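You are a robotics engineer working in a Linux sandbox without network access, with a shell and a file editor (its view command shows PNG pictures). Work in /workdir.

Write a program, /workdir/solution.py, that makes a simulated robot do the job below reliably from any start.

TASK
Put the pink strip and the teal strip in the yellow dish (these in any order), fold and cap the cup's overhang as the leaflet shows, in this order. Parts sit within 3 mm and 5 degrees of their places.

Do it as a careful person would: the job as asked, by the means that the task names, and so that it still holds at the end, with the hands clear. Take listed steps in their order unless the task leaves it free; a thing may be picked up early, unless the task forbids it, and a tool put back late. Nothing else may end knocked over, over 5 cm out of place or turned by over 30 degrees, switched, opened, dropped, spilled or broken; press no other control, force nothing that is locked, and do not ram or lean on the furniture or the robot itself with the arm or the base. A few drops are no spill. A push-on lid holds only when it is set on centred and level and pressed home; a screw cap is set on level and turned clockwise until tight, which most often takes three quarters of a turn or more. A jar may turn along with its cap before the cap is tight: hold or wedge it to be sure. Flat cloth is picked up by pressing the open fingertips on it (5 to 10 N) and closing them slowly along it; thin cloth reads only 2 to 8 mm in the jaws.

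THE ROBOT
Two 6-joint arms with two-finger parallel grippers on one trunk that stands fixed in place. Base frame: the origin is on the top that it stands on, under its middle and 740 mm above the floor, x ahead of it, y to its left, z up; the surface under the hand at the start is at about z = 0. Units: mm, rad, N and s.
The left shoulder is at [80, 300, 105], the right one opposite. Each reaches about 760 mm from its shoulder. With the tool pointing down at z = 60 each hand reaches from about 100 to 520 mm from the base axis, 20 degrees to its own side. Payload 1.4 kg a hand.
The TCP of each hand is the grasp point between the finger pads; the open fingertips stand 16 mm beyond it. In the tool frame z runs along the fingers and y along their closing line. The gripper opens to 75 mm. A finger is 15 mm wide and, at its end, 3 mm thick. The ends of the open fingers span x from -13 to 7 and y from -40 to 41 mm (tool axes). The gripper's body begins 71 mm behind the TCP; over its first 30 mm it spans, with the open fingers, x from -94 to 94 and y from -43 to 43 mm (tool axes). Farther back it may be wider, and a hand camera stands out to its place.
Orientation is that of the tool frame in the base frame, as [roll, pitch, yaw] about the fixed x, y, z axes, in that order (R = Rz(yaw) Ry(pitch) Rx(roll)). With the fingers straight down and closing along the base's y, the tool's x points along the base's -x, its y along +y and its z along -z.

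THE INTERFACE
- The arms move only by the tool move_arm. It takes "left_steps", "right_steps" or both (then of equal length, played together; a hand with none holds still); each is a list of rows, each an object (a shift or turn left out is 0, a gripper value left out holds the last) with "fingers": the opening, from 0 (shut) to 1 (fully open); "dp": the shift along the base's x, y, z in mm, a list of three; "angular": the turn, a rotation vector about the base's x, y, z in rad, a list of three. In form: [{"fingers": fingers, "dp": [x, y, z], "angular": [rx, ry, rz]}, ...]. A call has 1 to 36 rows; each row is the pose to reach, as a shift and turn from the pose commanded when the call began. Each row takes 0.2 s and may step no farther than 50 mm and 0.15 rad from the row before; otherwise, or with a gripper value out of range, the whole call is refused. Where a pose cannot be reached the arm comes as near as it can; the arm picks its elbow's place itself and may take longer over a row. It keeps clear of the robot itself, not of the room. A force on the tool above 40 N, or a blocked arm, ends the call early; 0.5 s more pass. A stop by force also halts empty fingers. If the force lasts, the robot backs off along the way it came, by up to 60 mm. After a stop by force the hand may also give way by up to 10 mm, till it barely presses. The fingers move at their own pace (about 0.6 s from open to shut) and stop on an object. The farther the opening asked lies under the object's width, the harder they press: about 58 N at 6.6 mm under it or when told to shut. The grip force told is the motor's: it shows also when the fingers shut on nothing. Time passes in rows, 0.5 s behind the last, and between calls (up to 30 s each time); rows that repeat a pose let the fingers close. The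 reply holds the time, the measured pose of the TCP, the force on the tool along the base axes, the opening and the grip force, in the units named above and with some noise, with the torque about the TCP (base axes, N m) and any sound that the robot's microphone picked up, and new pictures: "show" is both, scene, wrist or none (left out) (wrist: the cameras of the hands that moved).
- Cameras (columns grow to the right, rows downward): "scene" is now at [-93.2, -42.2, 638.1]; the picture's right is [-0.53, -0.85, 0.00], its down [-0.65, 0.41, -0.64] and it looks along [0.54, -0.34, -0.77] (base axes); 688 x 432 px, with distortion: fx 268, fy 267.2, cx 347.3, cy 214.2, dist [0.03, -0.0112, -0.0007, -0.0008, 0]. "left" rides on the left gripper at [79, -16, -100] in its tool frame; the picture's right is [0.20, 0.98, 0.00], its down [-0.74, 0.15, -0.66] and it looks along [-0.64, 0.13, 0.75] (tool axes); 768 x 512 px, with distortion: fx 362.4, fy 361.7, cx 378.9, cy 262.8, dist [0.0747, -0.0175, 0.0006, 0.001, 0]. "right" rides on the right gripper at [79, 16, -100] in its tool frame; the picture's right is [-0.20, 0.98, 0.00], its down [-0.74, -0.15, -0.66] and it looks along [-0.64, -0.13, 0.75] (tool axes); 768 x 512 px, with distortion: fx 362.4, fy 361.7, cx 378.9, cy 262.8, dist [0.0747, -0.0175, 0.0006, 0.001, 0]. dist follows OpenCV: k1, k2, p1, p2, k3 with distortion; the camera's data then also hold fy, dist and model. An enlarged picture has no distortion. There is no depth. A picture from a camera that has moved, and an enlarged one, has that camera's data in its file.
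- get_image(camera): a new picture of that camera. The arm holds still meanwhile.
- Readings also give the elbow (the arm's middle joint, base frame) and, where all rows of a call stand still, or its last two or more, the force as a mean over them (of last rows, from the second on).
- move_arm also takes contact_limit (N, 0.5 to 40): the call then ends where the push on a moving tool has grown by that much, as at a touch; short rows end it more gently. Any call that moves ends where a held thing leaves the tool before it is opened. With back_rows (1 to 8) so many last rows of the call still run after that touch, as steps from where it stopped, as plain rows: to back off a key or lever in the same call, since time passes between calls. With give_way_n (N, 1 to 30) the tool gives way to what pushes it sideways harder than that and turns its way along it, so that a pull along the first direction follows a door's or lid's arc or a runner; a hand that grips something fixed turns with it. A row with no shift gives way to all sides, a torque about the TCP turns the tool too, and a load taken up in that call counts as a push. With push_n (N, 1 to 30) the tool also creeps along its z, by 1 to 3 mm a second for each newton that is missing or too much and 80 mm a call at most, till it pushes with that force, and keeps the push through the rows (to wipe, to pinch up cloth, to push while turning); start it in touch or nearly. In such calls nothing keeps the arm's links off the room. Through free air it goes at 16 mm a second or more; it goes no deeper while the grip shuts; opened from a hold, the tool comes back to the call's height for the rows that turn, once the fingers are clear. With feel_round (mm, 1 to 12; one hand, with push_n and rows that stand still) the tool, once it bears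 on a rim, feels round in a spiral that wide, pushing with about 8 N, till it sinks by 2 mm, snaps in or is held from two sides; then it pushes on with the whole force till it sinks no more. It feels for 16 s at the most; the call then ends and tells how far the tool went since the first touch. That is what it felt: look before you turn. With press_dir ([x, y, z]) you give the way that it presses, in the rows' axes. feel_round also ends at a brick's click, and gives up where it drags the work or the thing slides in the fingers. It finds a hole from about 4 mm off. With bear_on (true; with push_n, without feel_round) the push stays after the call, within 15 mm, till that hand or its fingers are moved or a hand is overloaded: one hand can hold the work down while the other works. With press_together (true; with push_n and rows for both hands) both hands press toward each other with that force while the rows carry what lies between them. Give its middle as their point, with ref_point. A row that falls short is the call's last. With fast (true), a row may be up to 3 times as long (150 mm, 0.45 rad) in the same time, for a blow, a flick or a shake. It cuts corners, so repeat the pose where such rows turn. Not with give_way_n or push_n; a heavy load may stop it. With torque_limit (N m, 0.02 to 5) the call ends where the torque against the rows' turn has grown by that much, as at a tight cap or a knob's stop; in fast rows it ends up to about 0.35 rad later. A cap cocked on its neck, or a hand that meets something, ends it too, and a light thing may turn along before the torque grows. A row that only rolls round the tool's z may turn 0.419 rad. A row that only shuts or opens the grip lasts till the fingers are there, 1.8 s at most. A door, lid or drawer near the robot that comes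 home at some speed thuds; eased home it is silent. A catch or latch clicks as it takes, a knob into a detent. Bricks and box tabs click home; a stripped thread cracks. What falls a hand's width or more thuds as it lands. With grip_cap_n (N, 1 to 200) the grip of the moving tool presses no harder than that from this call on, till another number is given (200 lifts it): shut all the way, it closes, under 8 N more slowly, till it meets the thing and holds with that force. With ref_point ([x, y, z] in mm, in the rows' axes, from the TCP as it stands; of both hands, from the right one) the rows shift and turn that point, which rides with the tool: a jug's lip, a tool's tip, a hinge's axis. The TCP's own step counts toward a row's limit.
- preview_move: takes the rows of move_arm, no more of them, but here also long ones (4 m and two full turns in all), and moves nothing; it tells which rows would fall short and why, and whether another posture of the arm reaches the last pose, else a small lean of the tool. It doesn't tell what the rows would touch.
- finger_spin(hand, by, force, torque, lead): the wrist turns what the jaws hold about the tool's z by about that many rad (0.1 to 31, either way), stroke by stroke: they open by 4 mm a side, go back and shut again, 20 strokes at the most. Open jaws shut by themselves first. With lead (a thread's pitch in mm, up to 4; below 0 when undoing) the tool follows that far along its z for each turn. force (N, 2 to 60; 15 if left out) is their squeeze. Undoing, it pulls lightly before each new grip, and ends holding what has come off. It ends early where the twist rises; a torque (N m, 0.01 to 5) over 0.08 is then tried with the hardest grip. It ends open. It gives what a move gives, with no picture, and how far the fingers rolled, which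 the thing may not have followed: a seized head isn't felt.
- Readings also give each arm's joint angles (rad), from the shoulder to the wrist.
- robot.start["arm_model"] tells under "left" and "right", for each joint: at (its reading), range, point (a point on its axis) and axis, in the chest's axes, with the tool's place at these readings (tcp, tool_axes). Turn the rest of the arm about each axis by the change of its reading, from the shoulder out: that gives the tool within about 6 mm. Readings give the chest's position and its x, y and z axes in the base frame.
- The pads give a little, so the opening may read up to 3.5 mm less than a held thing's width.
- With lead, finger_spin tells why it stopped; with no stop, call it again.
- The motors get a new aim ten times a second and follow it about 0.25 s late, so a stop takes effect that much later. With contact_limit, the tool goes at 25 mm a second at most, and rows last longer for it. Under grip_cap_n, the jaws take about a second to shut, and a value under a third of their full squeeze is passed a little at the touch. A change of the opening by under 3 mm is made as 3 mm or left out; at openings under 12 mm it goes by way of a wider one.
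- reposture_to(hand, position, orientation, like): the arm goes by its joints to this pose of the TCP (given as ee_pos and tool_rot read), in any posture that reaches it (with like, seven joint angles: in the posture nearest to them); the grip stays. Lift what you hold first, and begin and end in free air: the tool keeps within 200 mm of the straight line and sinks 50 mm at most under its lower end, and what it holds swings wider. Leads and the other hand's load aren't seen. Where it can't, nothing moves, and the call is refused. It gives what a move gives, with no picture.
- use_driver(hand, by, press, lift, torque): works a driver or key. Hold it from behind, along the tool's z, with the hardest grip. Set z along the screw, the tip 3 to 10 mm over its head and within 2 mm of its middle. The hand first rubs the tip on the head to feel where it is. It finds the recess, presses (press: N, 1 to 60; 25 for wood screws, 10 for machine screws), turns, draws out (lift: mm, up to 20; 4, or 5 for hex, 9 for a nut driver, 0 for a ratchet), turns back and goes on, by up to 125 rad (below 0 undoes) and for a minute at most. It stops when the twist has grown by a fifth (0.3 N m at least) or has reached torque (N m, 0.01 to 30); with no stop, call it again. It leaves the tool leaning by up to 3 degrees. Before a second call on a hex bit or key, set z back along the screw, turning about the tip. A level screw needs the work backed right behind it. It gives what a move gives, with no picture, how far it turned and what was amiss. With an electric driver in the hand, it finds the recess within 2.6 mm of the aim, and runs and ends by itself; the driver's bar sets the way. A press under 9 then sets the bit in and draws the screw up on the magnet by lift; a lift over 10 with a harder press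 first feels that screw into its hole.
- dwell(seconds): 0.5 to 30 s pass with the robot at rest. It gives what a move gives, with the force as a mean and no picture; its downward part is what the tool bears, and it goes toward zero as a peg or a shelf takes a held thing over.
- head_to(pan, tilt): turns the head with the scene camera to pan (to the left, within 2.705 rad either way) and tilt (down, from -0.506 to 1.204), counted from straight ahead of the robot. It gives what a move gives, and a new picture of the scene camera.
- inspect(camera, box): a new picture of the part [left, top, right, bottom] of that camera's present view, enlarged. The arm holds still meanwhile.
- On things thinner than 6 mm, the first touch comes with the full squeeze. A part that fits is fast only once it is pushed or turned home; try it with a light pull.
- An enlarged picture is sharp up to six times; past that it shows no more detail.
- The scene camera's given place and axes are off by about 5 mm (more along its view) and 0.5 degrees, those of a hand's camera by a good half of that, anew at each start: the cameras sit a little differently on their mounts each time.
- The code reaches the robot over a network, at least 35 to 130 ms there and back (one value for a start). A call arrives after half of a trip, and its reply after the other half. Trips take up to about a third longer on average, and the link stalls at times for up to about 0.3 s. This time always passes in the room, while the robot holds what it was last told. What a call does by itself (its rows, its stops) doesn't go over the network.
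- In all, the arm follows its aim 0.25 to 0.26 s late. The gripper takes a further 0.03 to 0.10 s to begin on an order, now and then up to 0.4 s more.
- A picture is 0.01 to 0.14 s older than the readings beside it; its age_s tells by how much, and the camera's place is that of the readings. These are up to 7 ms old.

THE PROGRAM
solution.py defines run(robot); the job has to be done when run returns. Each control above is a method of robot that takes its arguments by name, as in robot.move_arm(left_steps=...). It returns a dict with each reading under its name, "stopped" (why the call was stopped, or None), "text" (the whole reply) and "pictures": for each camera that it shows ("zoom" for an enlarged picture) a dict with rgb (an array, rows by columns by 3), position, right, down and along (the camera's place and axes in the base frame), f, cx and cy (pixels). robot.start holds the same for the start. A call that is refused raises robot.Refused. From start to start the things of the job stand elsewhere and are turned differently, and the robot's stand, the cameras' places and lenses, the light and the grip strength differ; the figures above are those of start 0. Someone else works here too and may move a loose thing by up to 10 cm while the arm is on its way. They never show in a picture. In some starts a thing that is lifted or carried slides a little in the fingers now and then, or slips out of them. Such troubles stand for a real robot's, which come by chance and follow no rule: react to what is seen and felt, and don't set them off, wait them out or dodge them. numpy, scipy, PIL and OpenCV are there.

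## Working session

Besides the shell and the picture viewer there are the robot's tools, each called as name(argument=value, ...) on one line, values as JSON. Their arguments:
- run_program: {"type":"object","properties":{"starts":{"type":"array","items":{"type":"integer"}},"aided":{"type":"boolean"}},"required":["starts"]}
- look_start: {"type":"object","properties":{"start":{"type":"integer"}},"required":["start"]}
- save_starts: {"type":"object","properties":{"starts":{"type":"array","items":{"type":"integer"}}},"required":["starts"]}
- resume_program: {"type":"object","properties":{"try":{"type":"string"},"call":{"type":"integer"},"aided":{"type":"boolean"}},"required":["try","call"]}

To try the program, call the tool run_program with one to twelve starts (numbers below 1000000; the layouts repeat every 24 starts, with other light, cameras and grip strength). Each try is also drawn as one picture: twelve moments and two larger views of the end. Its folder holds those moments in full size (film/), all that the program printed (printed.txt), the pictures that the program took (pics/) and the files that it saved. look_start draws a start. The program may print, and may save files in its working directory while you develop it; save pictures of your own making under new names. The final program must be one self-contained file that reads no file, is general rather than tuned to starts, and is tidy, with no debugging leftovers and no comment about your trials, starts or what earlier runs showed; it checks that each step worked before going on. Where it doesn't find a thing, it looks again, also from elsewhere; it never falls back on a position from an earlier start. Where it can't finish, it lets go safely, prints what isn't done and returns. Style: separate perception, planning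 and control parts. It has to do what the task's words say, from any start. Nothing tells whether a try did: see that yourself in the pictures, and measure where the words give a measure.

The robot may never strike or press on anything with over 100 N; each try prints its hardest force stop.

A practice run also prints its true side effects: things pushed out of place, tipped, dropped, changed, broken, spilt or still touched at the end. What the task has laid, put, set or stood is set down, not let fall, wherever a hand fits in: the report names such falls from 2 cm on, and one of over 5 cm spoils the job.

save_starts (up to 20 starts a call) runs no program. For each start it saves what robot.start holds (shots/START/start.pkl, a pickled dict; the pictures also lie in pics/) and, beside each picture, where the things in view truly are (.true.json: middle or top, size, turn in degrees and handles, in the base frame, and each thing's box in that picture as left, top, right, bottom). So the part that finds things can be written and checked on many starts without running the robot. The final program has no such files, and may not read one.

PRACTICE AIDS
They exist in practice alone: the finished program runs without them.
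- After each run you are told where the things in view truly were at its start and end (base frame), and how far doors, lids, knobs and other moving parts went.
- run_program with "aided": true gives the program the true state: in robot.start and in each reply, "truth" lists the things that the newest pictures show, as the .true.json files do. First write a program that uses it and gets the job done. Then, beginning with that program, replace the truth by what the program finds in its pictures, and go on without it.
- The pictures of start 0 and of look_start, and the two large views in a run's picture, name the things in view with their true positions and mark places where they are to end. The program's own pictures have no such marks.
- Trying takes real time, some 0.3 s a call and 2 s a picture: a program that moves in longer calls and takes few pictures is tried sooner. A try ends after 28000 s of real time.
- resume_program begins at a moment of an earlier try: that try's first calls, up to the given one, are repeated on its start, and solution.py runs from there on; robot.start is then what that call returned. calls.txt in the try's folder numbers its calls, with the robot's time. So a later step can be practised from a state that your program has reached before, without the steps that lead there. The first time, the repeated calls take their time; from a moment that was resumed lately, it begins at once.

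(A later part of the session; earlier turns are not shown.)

run_program(starts=[939103,200183,680282,140704,158469,44222,843961,180065,159432,442641,328986,252147])

```text
start 939103: the program ran to its end; ended at 378 s after 153 calls; force stops 0; side effects: none; picture: runs/060_start939103/film.png
truly, at the start (base frame, mm): pink strip middle [275.0, -193.0, 84.0], turned -8.0 degrees; dish top [742.0, -141.0, 12.0], turned 178.0 degrees; teal strip middle [283.0, -162.0, 82.0], turned -174.0 degrees; purple cup peg middle [508.0, -77.0, 91.0], turned -4.0 degrees; slim cup middle [273.0, -180.0, 50.0], turned -91.0 degrees; gold foot cap middle [654.0, -266.0, 14.0], turned -45.0 degrees; sixth vinyl tab middle [360.0, -205.0, 60.0], turned to -4.0 degrees (shut 90.0, open 0.0); fifth vinyl tab middle [360.0, -191.0, 73.0], turned to -4.0 degrees (shut 90.0, open 0.0); seventh vinyl tab middle [360.0, -205.0, 41.0], turned to -4.0 degrees (shut 90.0, open 0.0); fourth vinyl tab middle [361.0, -172.0, 73.0], turned to -4.0 degrees (shut 90.0, open 0.0); third vinyl tab middle [361.0, -158.0, 60.0], turned to -4.0 degrees (shut 90.0, open 0.0); second vinyl tab middle [361.0, -158.0, 41.0], turned to -4.0 degrees (shut 90.0, open 0.0); leaflet middle [433.0, 140.0, 133.0], turned 11.0 degrees; wooden cup rest middle [278.0, -180.0, 23.0], turned -1.0 degrees; yellow dish middle [742.0, -141.0, 23.0], turned 178.0 degrees; small pine board middle [768.0, -196.0, 4.0], turned -9.0 degrees
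truly, at the end (base frame, mm): pink strip middle [737.0, -150.0, 15.0], turned -41.0 degrees; dish top [742.0, -141.0, 12.0], turned 178.0 degrees; teal strip middle [710.0, -137.0, 25.0], turned 126.0 degrees; purple cup peg middle [508.0, -77.0, 91.0], turned -4.0 degrees; slim cup middle [509.0, -77.0, 113.0], turned -65.0 degrees; gold foot cap middle [509.0, -77.0, 195.0], turned -25.0 degrees; leaflet middle [433.0, 140.0, 133.0], turned 11.0 degrees; wooden cup rest middle [278.0, -180.0, 23.0], turned -1.0 degrees
truly, parts that move: sixth vinyl tab turns from 90 (shut) to 0 (open) degrees: -4 at the start, -4 to 90 on the way, 90 at the end; fifth vinyl tab turns from 90 (shut) to 0 (open) degrees: -4 at the start, -4 to 90 on the way, 90 at the end; seventh vinyl tab turns from 90 (shut) to 0 (open) degrees: -4 at the start, -4 to 90 on the way, 90 at the end; fourth vinyl tab turns from 90 (shut) to 0 (open) degrees: -4 at the start, -4 to 90 on the way, 90 at the end; third vinyl tab turns from 90 (shut) to 0 (open) degrees: -4 at the start, -4 to 90 on the way, 90 at the end; second vinyl tab turns from 90 (shut) to 0 (open) degrees: -4 at the start, -4 to 90 on the way, 90 at the end; eighth vinyl tab turns from 90 (shut) to 0 (open) degrees: -4 at the start, -4 to 90 on the way, 90 at the end; first vinyl tab turns from 90 (shut) to 0 (open) degrees: -4 at the start, -4 to 90 on the way, 90 at the end

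start 200183: the program ran to its end; ended at 401 s after 168 calls; force stops 0; side effects: none; picture: runs/060_start200183/film.png
truly, at the start (base frame, mm): pink strip middle [228.0, -177.0, 84.0], turned 3.0 degrees; dish top [756.0, -115.0, 12.0], turned -22.0 degrees; teal strip middle [230.0, -145.0, 82.0], turned -164.0 degrees; purple cup peg middle [483.0, -79.0, 91.0], turned 5.0 degrees; slim cup middle [223.0, -165.0, 50.0], turned -80.0 degrees; gold foot cap middle [749.0, -277.0, 14.0], turned -71.0 degrees; leaflet middle [458.0, 157.0, 133.0], turned 12.0 degrees; fourth vinyl tab middle [308.0, -140.0, 73.0], turned to -4.0 degrees (shut 90.0, open 0.0); wooden cup rest middle [229.0, -164.0, 23.0], turned 10.0 degrees; small pine board middle [739.0, -158.0, 4.0], turned -22.0 degrees; yellow dish middle [756.0, -115.0, 23.0], turned -22.0 degrees
truly, at the end (base frame, mm): pink strip middle [747.0, -149.0, 15.0], turned -35.0 degrees; dish top [756.0, -115.0, 12.0], turned -22.0 degrees; teal strip middle [733.0, -102.0, 26.0], turned 111.0 degrees; purple cup peg middle [483.0, -79.0, 91.0], turned 5.0 degrees; slim cup middle [484.0, -79.0, 113.0], turned -63.0 degrees; gold foot cap middle [484.0, -80.0, 196.0], turned -44.0 degrees; leaflet middle [458.0, 157.0, 133.0], turned 12.0 degrees; wooden cup rest middle [228.0, -164.0, 23.0], turned 10.0 degrees
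truly, parts that move: fourth vinyl tab turns from 90 (shut) to 0 (open) degrees: -4 at the start, -4 to 90 on the way, 90 at the end; fifth vinyl tab turns from 90 (shut) to 0 (open) degrees: -4 at the start, -4 to 90 on the way, 90 at the end; sixth vinyl tab turns from 90 (shut) to 0 (open) degrees: -4 at the start, -4 to 90 on the way, 90 at the end; third vinyl tab turns from 90 (shut) to 0 (open) degrees: -4 at the start, -4 to 90 on the way, 90 at the end; seventh vinyl tab turns from 90 (shut) to 0 (open) degrees: -4 at the start, -4 to 90 on the way, 90 at the end; second vinyl tab turns from 90 (shut) to 0 (open) degrees: -4 at the start, -4 to 90 on the way, 90 at the end; first vinyl tab turns from 90 (shut) to 0 (open) degrees: -4 at the start, -4 to 90 on the way, 90 at the end; eighth vinyl tab turns from 90 (shut) to 0 (open) degrees: -4 at the start, -4 to 90 on the way, 90 at the end

start 680282: the program ran to its end; ended at 354 s after 155 calls; force stops 0; side effects: none; picture: runs/060_start680282/film.png
truly, at the start (base frame, mm): pink strip middle [249.0, -175.0, 84.0], turned -3.0 degrees; dish top [677.0, -150.0, 12.0], turned -6.0 degrees; teal strip middle [255.0, -143.0, 82.0], turned -170.0 degrees; purple cup peg middle [456.0, -167.0, 91.0], turned -72.0 degrees; slim cup middle [246.0, -162.0, 50.0], turned -86.0 degrees; gold foot cap middle [592.0, -289.0, 14.0], turned -179.0 degrees; sixth vinyl tab middle [335.0, -179.0, 60.0], turned to -4.0 degrees (shut 90.0, open 0.0); leaflet middle [410.0, 157.0, 133.0], turned 15.0 degrees; fifth vinyl tab middle [334.0, -166.0, 73.0], turned to -4.0 degrees (shut 90.0, open 0.0); fourth vinyl tab middle [333.0, -147.0, 73.0], turned to -4.0 degrees (shut 90.0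, open 0.0); eighth vinyl tab middle [334.0, -166.0, 27.0], turned to -4.0 degrees (shut 90.0, open 0.0); first vinyl tab middle [333.0, -147.0, 27.0], turned to -4.0 degrees (shut 90.0, open 0.0); second vinyl tab middle [332.0, -133.0, 41.0], turned to -4.0 degrees (shut 90.0, open 0.0); wooden cup rest middle [251.0, -161.0, 23.0], turned 4.0 degrees; small pine board middle [672.0, -195.0, 4.0], turned -6.0 degrees; yellow dish middle [677.0, -150.0, 23.0], turned -6.0 degrees
truly, at the end (base frame, mm): pink strip middle [686.0, -128.0, 15.0], turned -9.0 degrees; dish top [677.0, -150.0, 12.0], turned -6.0 degrees; teal strip middle [661.0, -151.0, 25.0], turned 31.0 degrees; purple cup peg middle [456.0, -167.0, 91.0], turned -72.0 degrees; slim cup middle [456.0, -168.0, 113.0], turned -72.0 degrees; gold foot cap middle [456.0, -168.0, 195.0], turned -162.0 degrees; leaflet middle [410.0, 157.0, 133.0], turned 15.0 degrees; wooden cup rest middle [251.0, -162.0, 23.0], turned 4.0 degrees
truly, parts that move: sixth vinyl tab turns from 90 (shut) to 0 (open) degrees: -4 at the start, -4 to 90 on the way, 90 at the end; fifth vinyl tab turns from 90 (shut) to 0 (open) degrees: -4 at the start, -4 to 90 on the way, 90 at the end; fourth vinyl tab turns from 90 (shut) to 0 (open) degrees: -4 at the start, -4 to 90 on the way, 90 at the end; eighth vinyl tab turns from 90 (shut) to 0 (open) degrees: -4 at the start, -4 to 90 on the way, 90 at the end; first vinyl tab turns from 90 (shut) to 0 (open) degrees: -4 at the start, -4 to 90 on the way, 90 at the end; second vinyl tab turns from 90 (shut) to 0 (open) degrees: -4 at the start, -4 to 90 on the way, 90 at the end; third vinyl tab turns from 90 (shut) to 0 (open) degrees: -4 at the start, -4 to 90 on the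 way, 90 at the end; seventh vinyl tab turns from 90 (shut) to 0 (open) degrees: -4 at the start, -4 to 90 on the way, 90 at the end

start 140704: the program ran to its end; ended at 391 s after 163 calls; force stops 0; side effects: none; picture: runs/060_start140704/film.png
truly, at the start (base frame, mm): pink strip middle [232.0, -188.0, 84.0], turned -3.0 degrees; dish top [697.0, -123.0, 12.0], turned -9.0 degrees; teal strip middle [237.0, -156.0, 82.0], turned -169.0 degrees; purple cup peg middle [470.0, -139.0, 91.0], turned 24.0 degrees; slim cup middle [228.0, -175.0, 50.0], turned -86.0 degrees; gold foot cap middle [755.0, -263.0, 14.0], turned -9.0 degrees; sixth vinyl tab middle [317.0, -192.0, 60.0], turned to -4.0 degrees (shut 90.0, open 0.0); fifth vinyl tab middle [317.0, -178.0, 73.0], turned to -4.0 degrees (shut 90.0, open 0.0); fourth vinyl tab middle [315.0, -159.0, 73.0], turned to -4.0 degrees (shut 90.0, open 0.0); eighth vinyl tab middle [317.0, -178.0, 27.0], turned to -4.0 degrees (shut 90.0, open 0.0); leaflet middle [428.0, 138.0, 133.0], turned 10.0 degrees; first vinyl tab middle [315.0, -159.0, 27.0], turned to -4.0 degrees (shut 90.0, open 0.0); second vinyl tab middle [314.0, -146.0, 41.0], turned to -4.0 degrees (shut 90.0, open 0.0); wooden cup rest middle [234.0, -175.0, 23.0], turned 4.0 degrees; small pine board middle [690.0, -168.0, 4.0], turned -9.0 degrees; yellow dish middle [697.0, -123.0, 23.0], turned -9.0 degrees
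truly, at the end (base frame, mm): pink strip middle [702.0, -100.0, 15.0], turned -12.0 degrees; dish top [697.0, -123.0, 12.0], turned -9.0 degrees; teal strip middle [675.0, -115.0, 25.0], turned 130.0 degrees; purple cup peg middle [470.0, -139.0, 91.0], turned 24.0 degrees; slim cup middle [471.0, -138.0, 113.0], turned -67.0 degrees; gold foot cap middle [471.0, -138.0, 195.0], turned 9.0 degrees; leaflet middle [428.0, 138.0, 133.0], turned 10.0 degrees; wooden cup rest middle [234.0, -175.0, 23.0], turned 4.0 degrees
truly, parts that move: sixth vinyl tab turns from 90 (shut) to 0 (open) degrees: -4 at the start, -4 to 90 on the way, 90 at the end; fifth vinyl tab turns from 90 (shut) to 0 (open) degrees: -4 at the start, -4 to 90 on the way, 90 at the end; fourth vinyl tab turns from 90 (shut) to 0 (open) degrees: -4 at the start, -4 to 90 on the way, 90 at the end; eighth vinyl tab turns from 90 (shut) to 0 (open) degrees: -4 at the start, -4 to 90 on the way, 90 at the end; first vinyl tab turns from 90 (shut) to 0 (open) degrees: -4 at the start, -4 to 90 on the way, 90 at the end; second vinyl tab turns from 90 (shut) to 0 (open) degrees: -4 at the start, -4 to 90 on the way, 90 at the end; third vinyl tab turns from 90 (shut) to 0 (open) degrees: -4 at the start, -4 to 90 on the way, 90 at the end; seventh vinyl tab turns from 90 (shut) to 0 (open) degrees: -4 at the start, -4 to 90 on the way, 90 at the end

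start 158469: the program ran to its end; ended at 372 s after 152 calls; force stops 0; side effects: none; picture: runs/060_start158469/film.png
truly, at the start (base frame, mm): pink strip middle [258.0, -209.0, 84.0], turned -44.0 degrees; dish top [788.0, -142.0, 12.0], turned -28.0 degrees; purple cup peg middle [518.0, -70.0, 91.0], turned -21.0 degrees; slim cup middle [264.0, -197.0, 50.0], turned -127.0 degrees; gold foot cap middle [684.0, -246.0, 14.0], turned 158.0 degrees; fourth vinyl tab middle [340.0, -242.0, 73.0], turned to -4.0 degrees (shut 90.0, open 0.0); fifth vinyl tab middle [328.0, -257.0, 73.0], turned to -4.0 degrees (shut 90.0, open 0.0); third vinyl tab middle [348.0, -231.0, 60.0], turned to -4.0 degrees (shut 90.0, open 0.0); sixth vinyl tab middle [320.0, -268.0, 60.0], turned to -4.0 degrees (shut 90.0, open 0.0); second vinyl tab middle [348.0, -231.0, 41.0], turned to -4.0 degrees (shut 90.0, open 0.0); leaflet middle [480.0, 143.0, 133.0], turned 5.0 degrees; wooden cup rest middle [268.0, -200.0, 23.0], turned -37.0 degrees; small pine board middle [766.0, -183.0, 4.0], turned -28.0 degrees; yellow dish middle [788.0, -142.0, 23.0], turned -28.0 degrees
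truly, at the end (base frame, mm): pink strip middle [767.0, -165.0, 15.0], turned -43.0 degrees; dish top [788.0, -142.0, 12.0], turned -28.0 degrees; teal strip middle [763.0, -125.0, 26.0], turned 104.0 degrees; purple cup peg middle [518.0, -70.0, 91.0], turned -21.0 degrees; slim cup middle [518.0, -71.0, 113.0], turned -66.0 degrees; gold foot cap middle [518.0, -71.0, 195.0], turned 178.0 degrees; leaflet middle [480.0, 143.0, 133.0], turned 5.0 degrees; wooden cup rest middle [268.0, -200.0, 23.0], turned -37.0 degrees
truly, parts that move: fourth vinyl tab turns from 90 (shut) to 0 (open) degrees: -4 at the start, -4 to 90 on the way, 90 at the end; fifth vinyl tab turns from 90 (shut) to 0 (open) degrees: -4 at the start, -4 to 90 on the way, 90 at the end; third vinyl tab turns from 90 (shut) to 0 (open) degrees: -4 at the start, -4 to 90 on the way, 90 at the end; sixth vinyl tab turns from 90 (shut) to 0 (open) degrees: -4 at the start, -4 to 90 on the way, 90 at the end; second vinyl tab turns from 90 (shut) to 0 (open) degrees: -4 at the start, -4 to 90 on the way, 90 at the end; seventh vinyl tab turns from 90 (shut) to 0 (open) degrees: -4 at the start, -4 to 90 on the way, 90 at the end; eighth vinyl tab turns from 90 (shut) to 0 (open) degrees: -4 at the start, -4 to 90 on the way, 90 at the end; first vinyl tab turns from 90 (shut) to 0 (open) degrees: -4 at the start, -4 to 90 on the way, 90 at the end

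start 44222: the program ran to its end; ended at 366 s after 151 calls; force stops 0; side effects: none; picture: runs/060_start44222/film.png
truly, at the start (base frame, mm): pink strip middle [206.0, -190.0, 84.0], turned -19.0 degrees; dish top [750.0, -134.0, 12.0], turned -22.0 degrees; teal strip middle [220.0, -162.0, 82.0], turned 175.0 degrees; purple cup peg middle [470.0, -142.0, 91.0], turned -60.0 degrees; slim cup middle [206.0, -177.0, 50.0], turned -102.0 degrees; gold foot cap middle [650.0, -227.0, 14.0], turned -7.0 degrees; fifth vinyl tab middle [290.0, -205.0, 73.0], turned to -4.0 degrees (shut 90.0, open 0.0); fourth vinyl tab middle [294.0, -186.0, 73.0], turned to -4.0 degrees (shut 90.0, open 0.0); eighth vinyl tab middle [290.0, -205.0, 27.0], turned to -4.0 degrees (shut 90.0, open 0.0); first vinyl tab middle [294.0, -186.0, 27.0], turned to -4.0 degrees (shut 90.0, open 0.0); leaflet middle [508.0, 162.0, 133.0], turned 8.0 degrees; wooden cup rest middle [211.0, -178.0, 23.0], turned -12.0 degrees; small pine board middle [733.0, -176.0, 4.0], turned -22.0 degrees; yellow dish middle [750.0, -134.0, 23.0], turned -22.0 degrees
truly, at the end (base frame, mm): pink strip middle [738.0, -170.0, 15.0], turned -35.0 degrees; dish top [750.0, -134.0, 12.0], turned -22.0 degrees; teal strip middle [727.0, -121.0, 26.0], turned 114.0 degrees; purple cup peg middle [470.0, -142.0, 91.0], turned -60.0 degrees; slim cup middle [470.0, -142.0, 113.0], turned -70.0 degrees; gold foot cap middle [470.0, -142.0, 195.0], turned 7.0 degrees; leaflet middle [508.0, 162.0, 133.0], turned 8.0 degrees; wooden cup rest middle [211.0, -179.0, 23.0], turned -12.0 degrees
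truly, parts that move: fifth vinyl tab turns from 90 (shut) to 0 (open) degrees: -4 at the start, -4 to 90 on the way, 90 at the end; fourth vinyl tab turns from 90 (shut) to 0 (open) degrees: -4 at the start, -4 to 90 on the way, 90 at the end; eighth vinyl tab turns from 90 (shut) to 0 (open) degrees: -4 at the start, -4 to 90 on the way, 90 at the end; first vinyl tab turns from 90 (shut) to 0 (open) degrees: -4 at the start, -4 to 90 on the way, 90 at the end; third vinyl tab turns from 90 (shut) to 0 (open) degrees: -4 at the start, -4 to 90 on the way, 90 at the end; sixth vinyl tab turns from 90 (shut) to 0 (open) degrees: -4 at the start, -4 to 90 on the way, 90 at the end; seventh vinyl tab turns from 90 (shut) to 0 (open) degrees: -4 at the start, -4 to 90 on the way, 90 at the end; second vinyl tab turns from 90 (shut) to 0 (open) degrees: -4 at the start, -4 to 90 on the way, 90 at the end

start 843961: the program ran to its end; ended at 372 s after 160 calls; force stops 0; side effects: none; picture: runs/060_start843961/film.png
truly, at the start (base frame, mm): pink strip middle [212.0, -198.0, 84.0], turned -10.0 degrees; dish top [656.0, -134.0, 12.0], turned 23.0 degrees; teal strip middle [222.0, -167.0, 82.0], turned -176.0 degrees; purple cup peg middle [455.0, -161.0, 91.0], turned -88.0 degrees; slim cup middle [210.0, -185.0, 50.0], turned -93.0 degrees; gold foot cap middle [709.0, -284.0, 14.0], turned 63.0 degrees; fifth vinyl tab middle [298.0, -199.0, 73.0], turned to -4.0 degrees (shut 90.0, open 0.0); fourth vinyl tab middle [299.0, -180.0, 73.0], turned to -4.0 degrees (shut 90.0, open 0.0); eighth vinyl tab middle [298.0, -199.0, 27.0], turned to -4.0 degrees (shut 90.0, open 0.0); leaflet middle [504.0, 175.0, 133.0], turned 8.0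 degrees; first vinyl tab middle [299.0, -180.0, 27.0], turned to -4.0 degrees (shut 90.0, open 0.0); wooden cup rest middle [216.0, -185.0, 23.0], turned -3.0 degrees; yellow dish middle [656.0, -134.0, 23.0], turned 23.0 degrees; small pine board middle [685.0, -170.0, 4.0], turned 7.0 degrees
truly, at the end (base frame, mm): pink strip middle [675.0, -111.0, 15.0], turned -17.0 degrees; dish top [656.0, -134.0, 12.0], turned 23.0 degrees; teal strip middle [656.0, -135.0, 26.0], turned 51.0 degrees; purple cup peg middle [455.0, -161.0, 91.0], turned -88.0 degrees; slim cup middle [455.0, -161.0, 113.0], turned -72.0 degrees; gold foot cap middle [455.0, -161.0, 195.0], turned 81.0 degrees; leaflet middle [504.0, 175.0, 133.0], turned 8.0 degrees; wooden cup rest middle [216.0, -185.0, 23.0], turned -3.0 degrees
truly, parts that move: fifth vinyl tab turns from 90 (shut) to 0 (open) degrees: -4 at the start, -4 to 90 on the way, 90 at the end; fourth vinyl tab turns from 90 (shut) to 0 (open) degrees: -4 at the start, -4 to 90 on the way, 90 at the end; eighth vinyl tab turns from 90 (shut) to 0 (open) degrees: -4 at the start, -4 to 90 on the way, 90 at the end; first vinyl tab turns from 90 (shut) to 0 (open) degrees: -4 at the start, -4 to 90 on the way, 90 at the end; third vinyl tab turns from 90 (shut) to 0 (open) degrees: -4 at the start, -4 to 90 on the way, 90 at the end; sixth vinyl tab turns from 90 (shut) to 0 (open) degrees: -4 at the start, -4 to 90 on the way, 90 at the end; seventh vinyl tab turns from 90 (shut) to 0 (open) degrees: -4 at the start, -4 to 90 on the way, 90 at the end; second vinyl tab turns from 90 (shut) to 0 (open) degrees: -4 at the start, -4 to 90 on the way, 90 at the end

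start 180065: the program ran to its end; ended at 525 s after 203 calls; force stops 0; side effects: none; picture: runs/060_start180065/film.png
truly, at the start (base frame, mm): pink strip middle [214.0, -159.0, 84.0], turned -33.0 degrees; dish top [686.0, -109.0, 12.0], turned 1.0 degrees; teal strip middle [234.0, -135.0, 82.0], turned 161.0 degrees; purple cup peg middle [478.0, -127.0, 91.0], turned -56.0 degrees; slim cup middle [217.0, -146.0, 50.0], turned -116.0 degrees; gold foot cap middle [780.0, -254.0, 13.0], turned 178.0 degrees; fifth vinyl tab middle [292.0, -193.0, 73.0], turned to -4.0 degrees (shut 90.0, open 0.0); sixth vinyl tab middle [286.0, -206.0, 60.0], turned to -4.0 degrees (shut 90.0, open 0.0); fourth vinyl tab middle [300.0, -176.0, 73.0], turned to -4.0 degrees (shut 90.0, open 0.0); eighth vinyl tab middle [292.0, -193.0, 27.0], turned to -4.0 degrees (shut 90.0, open 0.0); second vinyl tab middle [306.0, -164.0, 41.0], turned to -4.0 degrees (shut 90.0, open 0.0); first vinyl tab middle [300.0, -176.0, 27.0], turned to -4.0 degrees (shut 90.0, open 0.0); leaflet middle [464.0, 115.0, 133.0], turned -2.0 degrees; wooden cup rest middle [222.0, -149.0, 23.0], turned -26.0 degrees; small pine board middle [687.0, -155.0, 4.0], turned 1.0 degrees; yellow dish middle [686.0, -109.0, 23.0], turned 1.0 degrees
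truly, at the end (base frame, mm): pink strip middle [690.0, -102.0, 15.0], turned 2.0 degrees; dish top [684.0, -107.0, 12.0], turned 0.0 degrees; teal strip middle [667.0, -110.0, 26.0], turned 42.0 degrees; purple cup peg middle [478.0, -127.0, 91.0], turned -56.0 degrees; slim cup middle [478.0, -127.0, 113.0], turned -66.0 degrees; gold foot cap middle [479.0, -127.0, 196.0], turned 179.0 degrees; leaflet middle [464.0, 115.0, 133.0], turned -2.0 degrees; wooden cup rest middle [222.0, -149.0, 23.0], turned -26.0 degrees
truly, parts that move: fifth vinyl tab turns from 90 (shut) to 0 (open) degrees: -4 at the start, -4 to 90 on the way, 90 at the end; sixth vinyl tab turns from 90 (shut) to 0 (open) degrees: -4 at the start, -4 to 90 on the way, 90 at the end; fourth vinyl tab turns from 90 (shut) to 0 (open) degrees: -4 at the start, -4 to 90 on the way, 90 at the end; eighth vinyl tab turns from 90 (shut) to 0 (open) degrees: -4 at the start, -4 to 90 on the way, 90 at the end; second vinyl tab turns from 90 (shut) to 0 (open) degrees: -4 at the start, -4 to 90 on the way, 90 at the end; first vinyl tab turns from 90 (shut) to 0 (open) degrees: -4 at the start, -4 to 90 on the way, 90 at the end; third vinyl tab turns from 90 (shut) to 0 (open) degrees: -4 at the start, -4 to 90 on the way, 90 at the end; seventh vinyl tab turns from 90 (shut) to 0 (open) degrees: -4 at the start, -4 to 90 on the way, 90 at the end

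start 159432: the program ran to its end; ended at 357 s after 152 calls; force stops 0; side effects: none; picture: runs/060_start159432/film.png
truly, at the start (base frame, mm): pink strip middle [234.0, -199.0, 84.0], turned -21.0 degrees; dish top [731.0, -146.0, 12.0], turned -2.0 degrees; teal strip middle [250.0, -170.0, 82.0], turned 173.0 degrees; purple cup peg middle [489.0, -107.0, 91.0], turned 68.0 degrees; slim cup middle [235.0, -185.0, 50.0], turned -104.0 degrees; gold foot cap middle [670.0, -292.0, 14.0], turned 56.0 degrees; fifth vinyl tab middle [318.0, -216.0, 73.0], turned to -4.0 degrees (shut 90.0, open 0.0); fourth vinyl tab middle [323.0, -198.0, 73.0], turned to -4.0 degrees (shut 90.0, open 0.0); leaflet middle [484.0, 127.0, 133.0], turned 11.0 degrees; wooden cup rest middle [240.0, -187.0, 23.0], turned -14.0 degrees; small pine board middle [729.0, -192.0, 4.0], turned -2.0 degrees; yellow dish middle [731.0, -146.0, 23.0], turned -2.0 degrees
truly, at the end (base frame, mm): pink strip middle [725.0, -153.0, 15.0], turned -39.0 degrees; dish top [731.0, -146.0, 12.0], turned -2.0 degrees; teal strip middle [721.0, -145.0, 27.0], turned 44.0 degrees; purple cup peg middle [489.0, -107.0, 91.0], turned 68.0 degrees; slim cup middle [490.0, -107.0, 113.0], turned -68.0 degrees; gold foot cap middle [490.0, -107.0, 195.0], turned 79.0 degrees; leaflet middle [484.0, 127.0, 133.0], turned 11.0 degrees; wooden cup rest middle [240.0, -187.0, 23.0], turned -14.0 degrees
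truly, parts that move: fifth vinyl tab turns from 90 (shut) to 0 (open) degrees: -4 at the start, -4 to 90 on the way, 89.7 at the end; fourth vinyl tab turns from 90 (shut) to 0 (open) degrees: -4 at the start, -4 to 90 on the way, 89.6 at the end; third vinyl tab turns from 90 (shut) to 0 (open) degrees: -4 at the start, -4 to 90 on the way, 90 at the end; sixth vinyl tab turns from 90 (shut) to 0 (open) degrees: -4 at the start, -4 to 90 on the way, 90 at the end; seventh vinyl tab turns from 90 (shut) to 0 (open) degrees: -4 at the start, -4 to 90 on the way, 90 at the end; second vinyl tab turns from 90 (shut) to 0 (open) degrees: -4 at the start, -4 to 90 on the way, 90 at the end; eighth vinyl tab turns from 90 (shut) to 0 (open) degrees: -4 at the start, -4 to 90 on the way, 90 at the end; first vinyl tab turns from 90 (shut) to 0 (open) degrees: -4 at the start, -4 to 90 on the way, 90 at the end

start 442641: the program ran to its end; ended at 417 s after 167 calls; force stops 0; side effects: none; picture: runs/060_start442641/film.png
truly, at the start (base frame, mm): pink strip middle [217.0, -169.0, 84.0], turned -8.0 degrees; dish top [742.0, -128.0, 12.0], turned -5.0 degrees; teal strip middle [226.0, -138.0, 82.0], turned -175.0 degrees; purple cup peg middle [477.0, -128.0, 91.0], turned -64.0 degrees; slim cup middle [215.0, -156.0, 50.0], turned -91.0 degrees; gold foot cap middle [804.0, -291.0, 14.0], turned -38.0 degrees; sixth vinyl tab middle [302.0, -181.0, 60.0], turned to -4.0 degrees (shut 90.0, open 0.0); fifth vinyl tab middle [302.0, -167.0, 73.0], turned to -4.0 degrees (shut 90.0, open 0.0); fourth vinyl tab middle [303.0, -148.0, 73.0], turned to -4.0 degrees (shut 90.0, open 0.0); eighth vinyl tab middle [302.0, -167.0, 27.0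], turned to -4.0 degrees (shut 90.0, open 0.0); first vinyl tab middle [303.0, -148.0, 27.0], turned to -4.0 degrees (shut 90.0, open 0.0); second vinyl tab middle [303.0, -134.0, 41.0], turned to -4.0 degrees (shut 90.0, open 0.0); leaflet middle [530.0, 131.0, 133.0], turned -1.0 degrees; wooden cup rest middle [220.0, -156.0, 23.0], turned -1.0 degrees; small pine board middle [738.0, -174.0, 4.0], turned -5.0 degrees; yellow dish middle [742.0, -128.0, 23.0], turned -5.0 degrees
truly, at the end (base frame, mm): pink strip middle [738.0, -148.0, 15.0], turned -31.0 degrees; dish top [742.0, -128.0, 12.0], turned -5.0 degrees; teal strip middle [707.0, -129.0, 27.0], turned 46.0 degrees; purple cup peg middle [477.0, -128.0, 91.0], turned -64.0 degrees; slim cup middle [477.0, -128.0, 113.0], turned -67.0 degrees; gold foot cap middle [477.0, -128.0, 195.0], turned -29.0 degrees; leaflet middle [530.0, 131.0, 133.0], turned -1.0 degrees; wooden cup rest middle [220.0, -156.0, 23.0], turned -2.0 degrees
truly, parts that move: sixth vinyl tab turns from 90 (shut) to 0 (open) degrees: -4 at the start, -4 to 90 on the way, 90 at the end; fifth vinyl tab turns from 90 (shut) to 0 (open) degrees: -4 at the start, -4 to 90 on the way, 89.8 at the end; fourth vinyl tab turns from 90 (shut) to 0 (open) degrees: -4 at the start, -4 to 90 on the way, 89.6 at the end; eighth vinyl tab turns from 90 (shut) to 0 (open) degrees: -4 at the start, -4 to 90 on the way, 90 at the end; first vinyl tab turns from 90 (shut) to 0 (open) degrees: -4 at the start, -4 to 90 on the way, 90 at the end; second vinyl tab turns from 90 (shut) to 0 (open) degrees: -4 at the start, -4 to 90 on the way, 90 at the end; third vinyl tab turns from 90 (shut) to 0 (open) degrees: -4 at the start, -4 to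 90 on the way, 90 at the end; seventh vinyl tab turns from 90 (shut) to 0 (open) degrees: -4 at the start, -4 to 90 on the way, 90 at the end

start 328986: the program ran to its end; ended at 364 s after 151 calls; force stops 0; side effects: none; picture: runs/060_start328986/film.png
truly, at the start (base frame, mm): pink strip middle [240.0, -224.0, 84.0], turned -15.0 degrees; dish top [660.0, -110.0, 12.0], turned 98.0 degrees; teal strip middle [252.0, -194.0, 82.0], turned 178.0 degrees; purple cup peg middle [474.0, -175.0, 91.0], turned -46.0 degrees; slim cup middle [239.0, -210.0, 50.0], turned -98.0 degrees; gold foot cap middle [606.0, -292.0, 11.0], turned 98.0 degrees; fifth vinyl tab middle [324.0, -233.0, 73.0], turned to -4.0 degrees (shut 90.0, open 0.0); fourth vinyl tab middle [327.0, -214.0, 73.0], turned to -4.0 degrees (shut 90.0, open 0.0); wooden cup rest middle [244.0, -211.0, 23.0], turned -8.0 degrees; leaflet middle [535.0, 121.0, 133.0], turned 1.0 degrees; yellow dish middle [660.0, -110.0, 23.0], turned 98.0 degrees; small pine board middle [690.0, -162.0, 4.0], turned 0.0 degrees
truly, at the end (base frame, mm): pink strip middle [683.0, -110.0, 15.0], turned -54.0 degrees; dish top [660.0, -110.0, 12.0], turned 98.0 degrees; teal strip middle [679.0, -104.0, 27.0], turned 82.0 degrees; purple cup peg middle [474.0, -175.0, 91.0], turned -46.0 degrees; slim cup middle [475.0, -175.0, 113.0], turned -75.0 degrees; gold foot cap middle [475.0, -175.0, 195.0], turned 86.0 degrees; leaflet middle [535.0, 121.0, 133.0], turned 1.0 degrees; wooden cup rest middle [244.0, -211.0, 23.0], turned -8.0 degrees; yellow dish middle [660.0, -110.0, 23.0], turned 98.0 degrees
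truly, parts that move: fifth vinyl tab turns from 90 (shut) to 0 (open) degrees: -4 at the start, -4 to 90 on the way, 90 at the end; fourth vinyl tab turns from 90 (shut) to 0 (open) degrees: -4 at the start, -4 to 90 on the way, 90 at the end; third vinyl tab turns from 90 (shut) to 0 (open) degrees: -4 at the start, -4 to 90 on the way, 90 at the end; sixth vinyl tab turns from 90 (shut) to 0 (open) degrees: -4 at the start, -4 to 90 on the way, 90 at the end; seventh vinyl tab turns from 90 (shut) to 0 (open) degrees: -4 at the start, -4 to 90 on the way, 90 at the end; second vinyl tab turns from 90 (shut) to 0 (open) degrees: -4 at the start, -4 to 90 on the way, 90 at the end; first vinyl tab turns from 90 (shut) to 0 (open) degrees: -4 at the start, -4 to 90 on the way, 90 at the end; eighth vinyl tab turns from 90 (shut) to 0 (open) degrees: -4 at the start, -4 to 90 on the way, 90 at the end

start 252147: the program ran to its end; ended at 406 s after 165 calls; force stops 0; side effects: none; picture: runs/060_start252147/film.png
truly, at the start (base frame, mm): purple cup peg middle [471.0, -140.0, 91.0], turned 114.0 degrees; slim cup middle [223.0, -199.0, 50.0], turned -86.0 degrees; gold foot cap middle [749.0, -289.0, 14.0], turned -146.0 degrees; leaflet middle [391.0, 144.0, 133.0], turned 14.0 degrees; wooden cup rest middle [228.0, -199.0, 23.0], turned 4.0 degrees; small pine board middle [731.0, -189.0, 4.0], turned -23.0 degrees; yellow dish middle [749.0, -147.0, 23.0], turned -23.0 degrees
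truly, at the end (base frame, mm): pink strip middle [741.0, -179.0, 15.0], turned -26.0 degrees; dish top [749.0, -147.0, 12.0], turned -23.0 degrees; teal strip middle [726.0, -133.0, 26.0], turned 110.0 degrees; purple cup peg middle [471.0, -140.0, 91.0], turned 114.0 degrees; slim cup middle [472.0, -140.0, 113.0], turned -66.0 degrees; gold foot cap middle [472.0, -140.0, 195.0], turned -139.0 degrees; leaflet middle [391.0, 144.0, 133.0], turned 14.0 degrees; wooden cup rest middle [228.0, -199.0, 23.0], turned 4.0 degrees
truly, parts that move: fourth vinyl tab turns from 90 (shut) to 0 (open) degrees: -4 at the start, -4 to 90 on the way, 90 at the end; fifth vinyl tab turns from 90 (shut) to 0 (open) degrees: -4 at the start, -4 to 90 on the way, 90 at the end; third vinyl tab turns from 90 (shut) to 0 (open) degrees: -4 at the start, -4 to 90 on the way, 90 at the end; sixth vinyl tab turns from 90 (shut) to 0 (open) degrees: -4 at the start, -4 to 90 on the way, 90 at the end; seventh vinyl tab turns from 90 (shut) to 0 (open) degrees: -4 at the start, -4 to 90 on the way, 90 at the end; second vinyl tab turns from 90 (shut) to 0 (open) degrees: -4 at the start, -4 to 90 on the way, 90 at the end; eighth vinyl tab turns from 90 (shut) to 0 (open) degrees: -4 at the start, -4 to 90 on the way, 90 at the end; first vinyl tab turns from 90 (shut) to 0 (open) degrees: -4 at the start, -4 to 90 on the way, 90 at the end
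```

```bash
cd /workdir && for d in runs/060_*; do echo "$d: $(cat $d/printed.txt | head -3)"; done
```

```text
runs/060_start140704: 
runs/060_start158469: 
runs/060_start159432: 
runs/060_start180065: 
runs/060_start200183: 
runs/060_start252147: 
runs/060_start328986: 
runs/060_start44222: 
runs/060_start442641: 
runs/060_start680282: 
runs/060_start843961: 
runs/060_start939103: 
```

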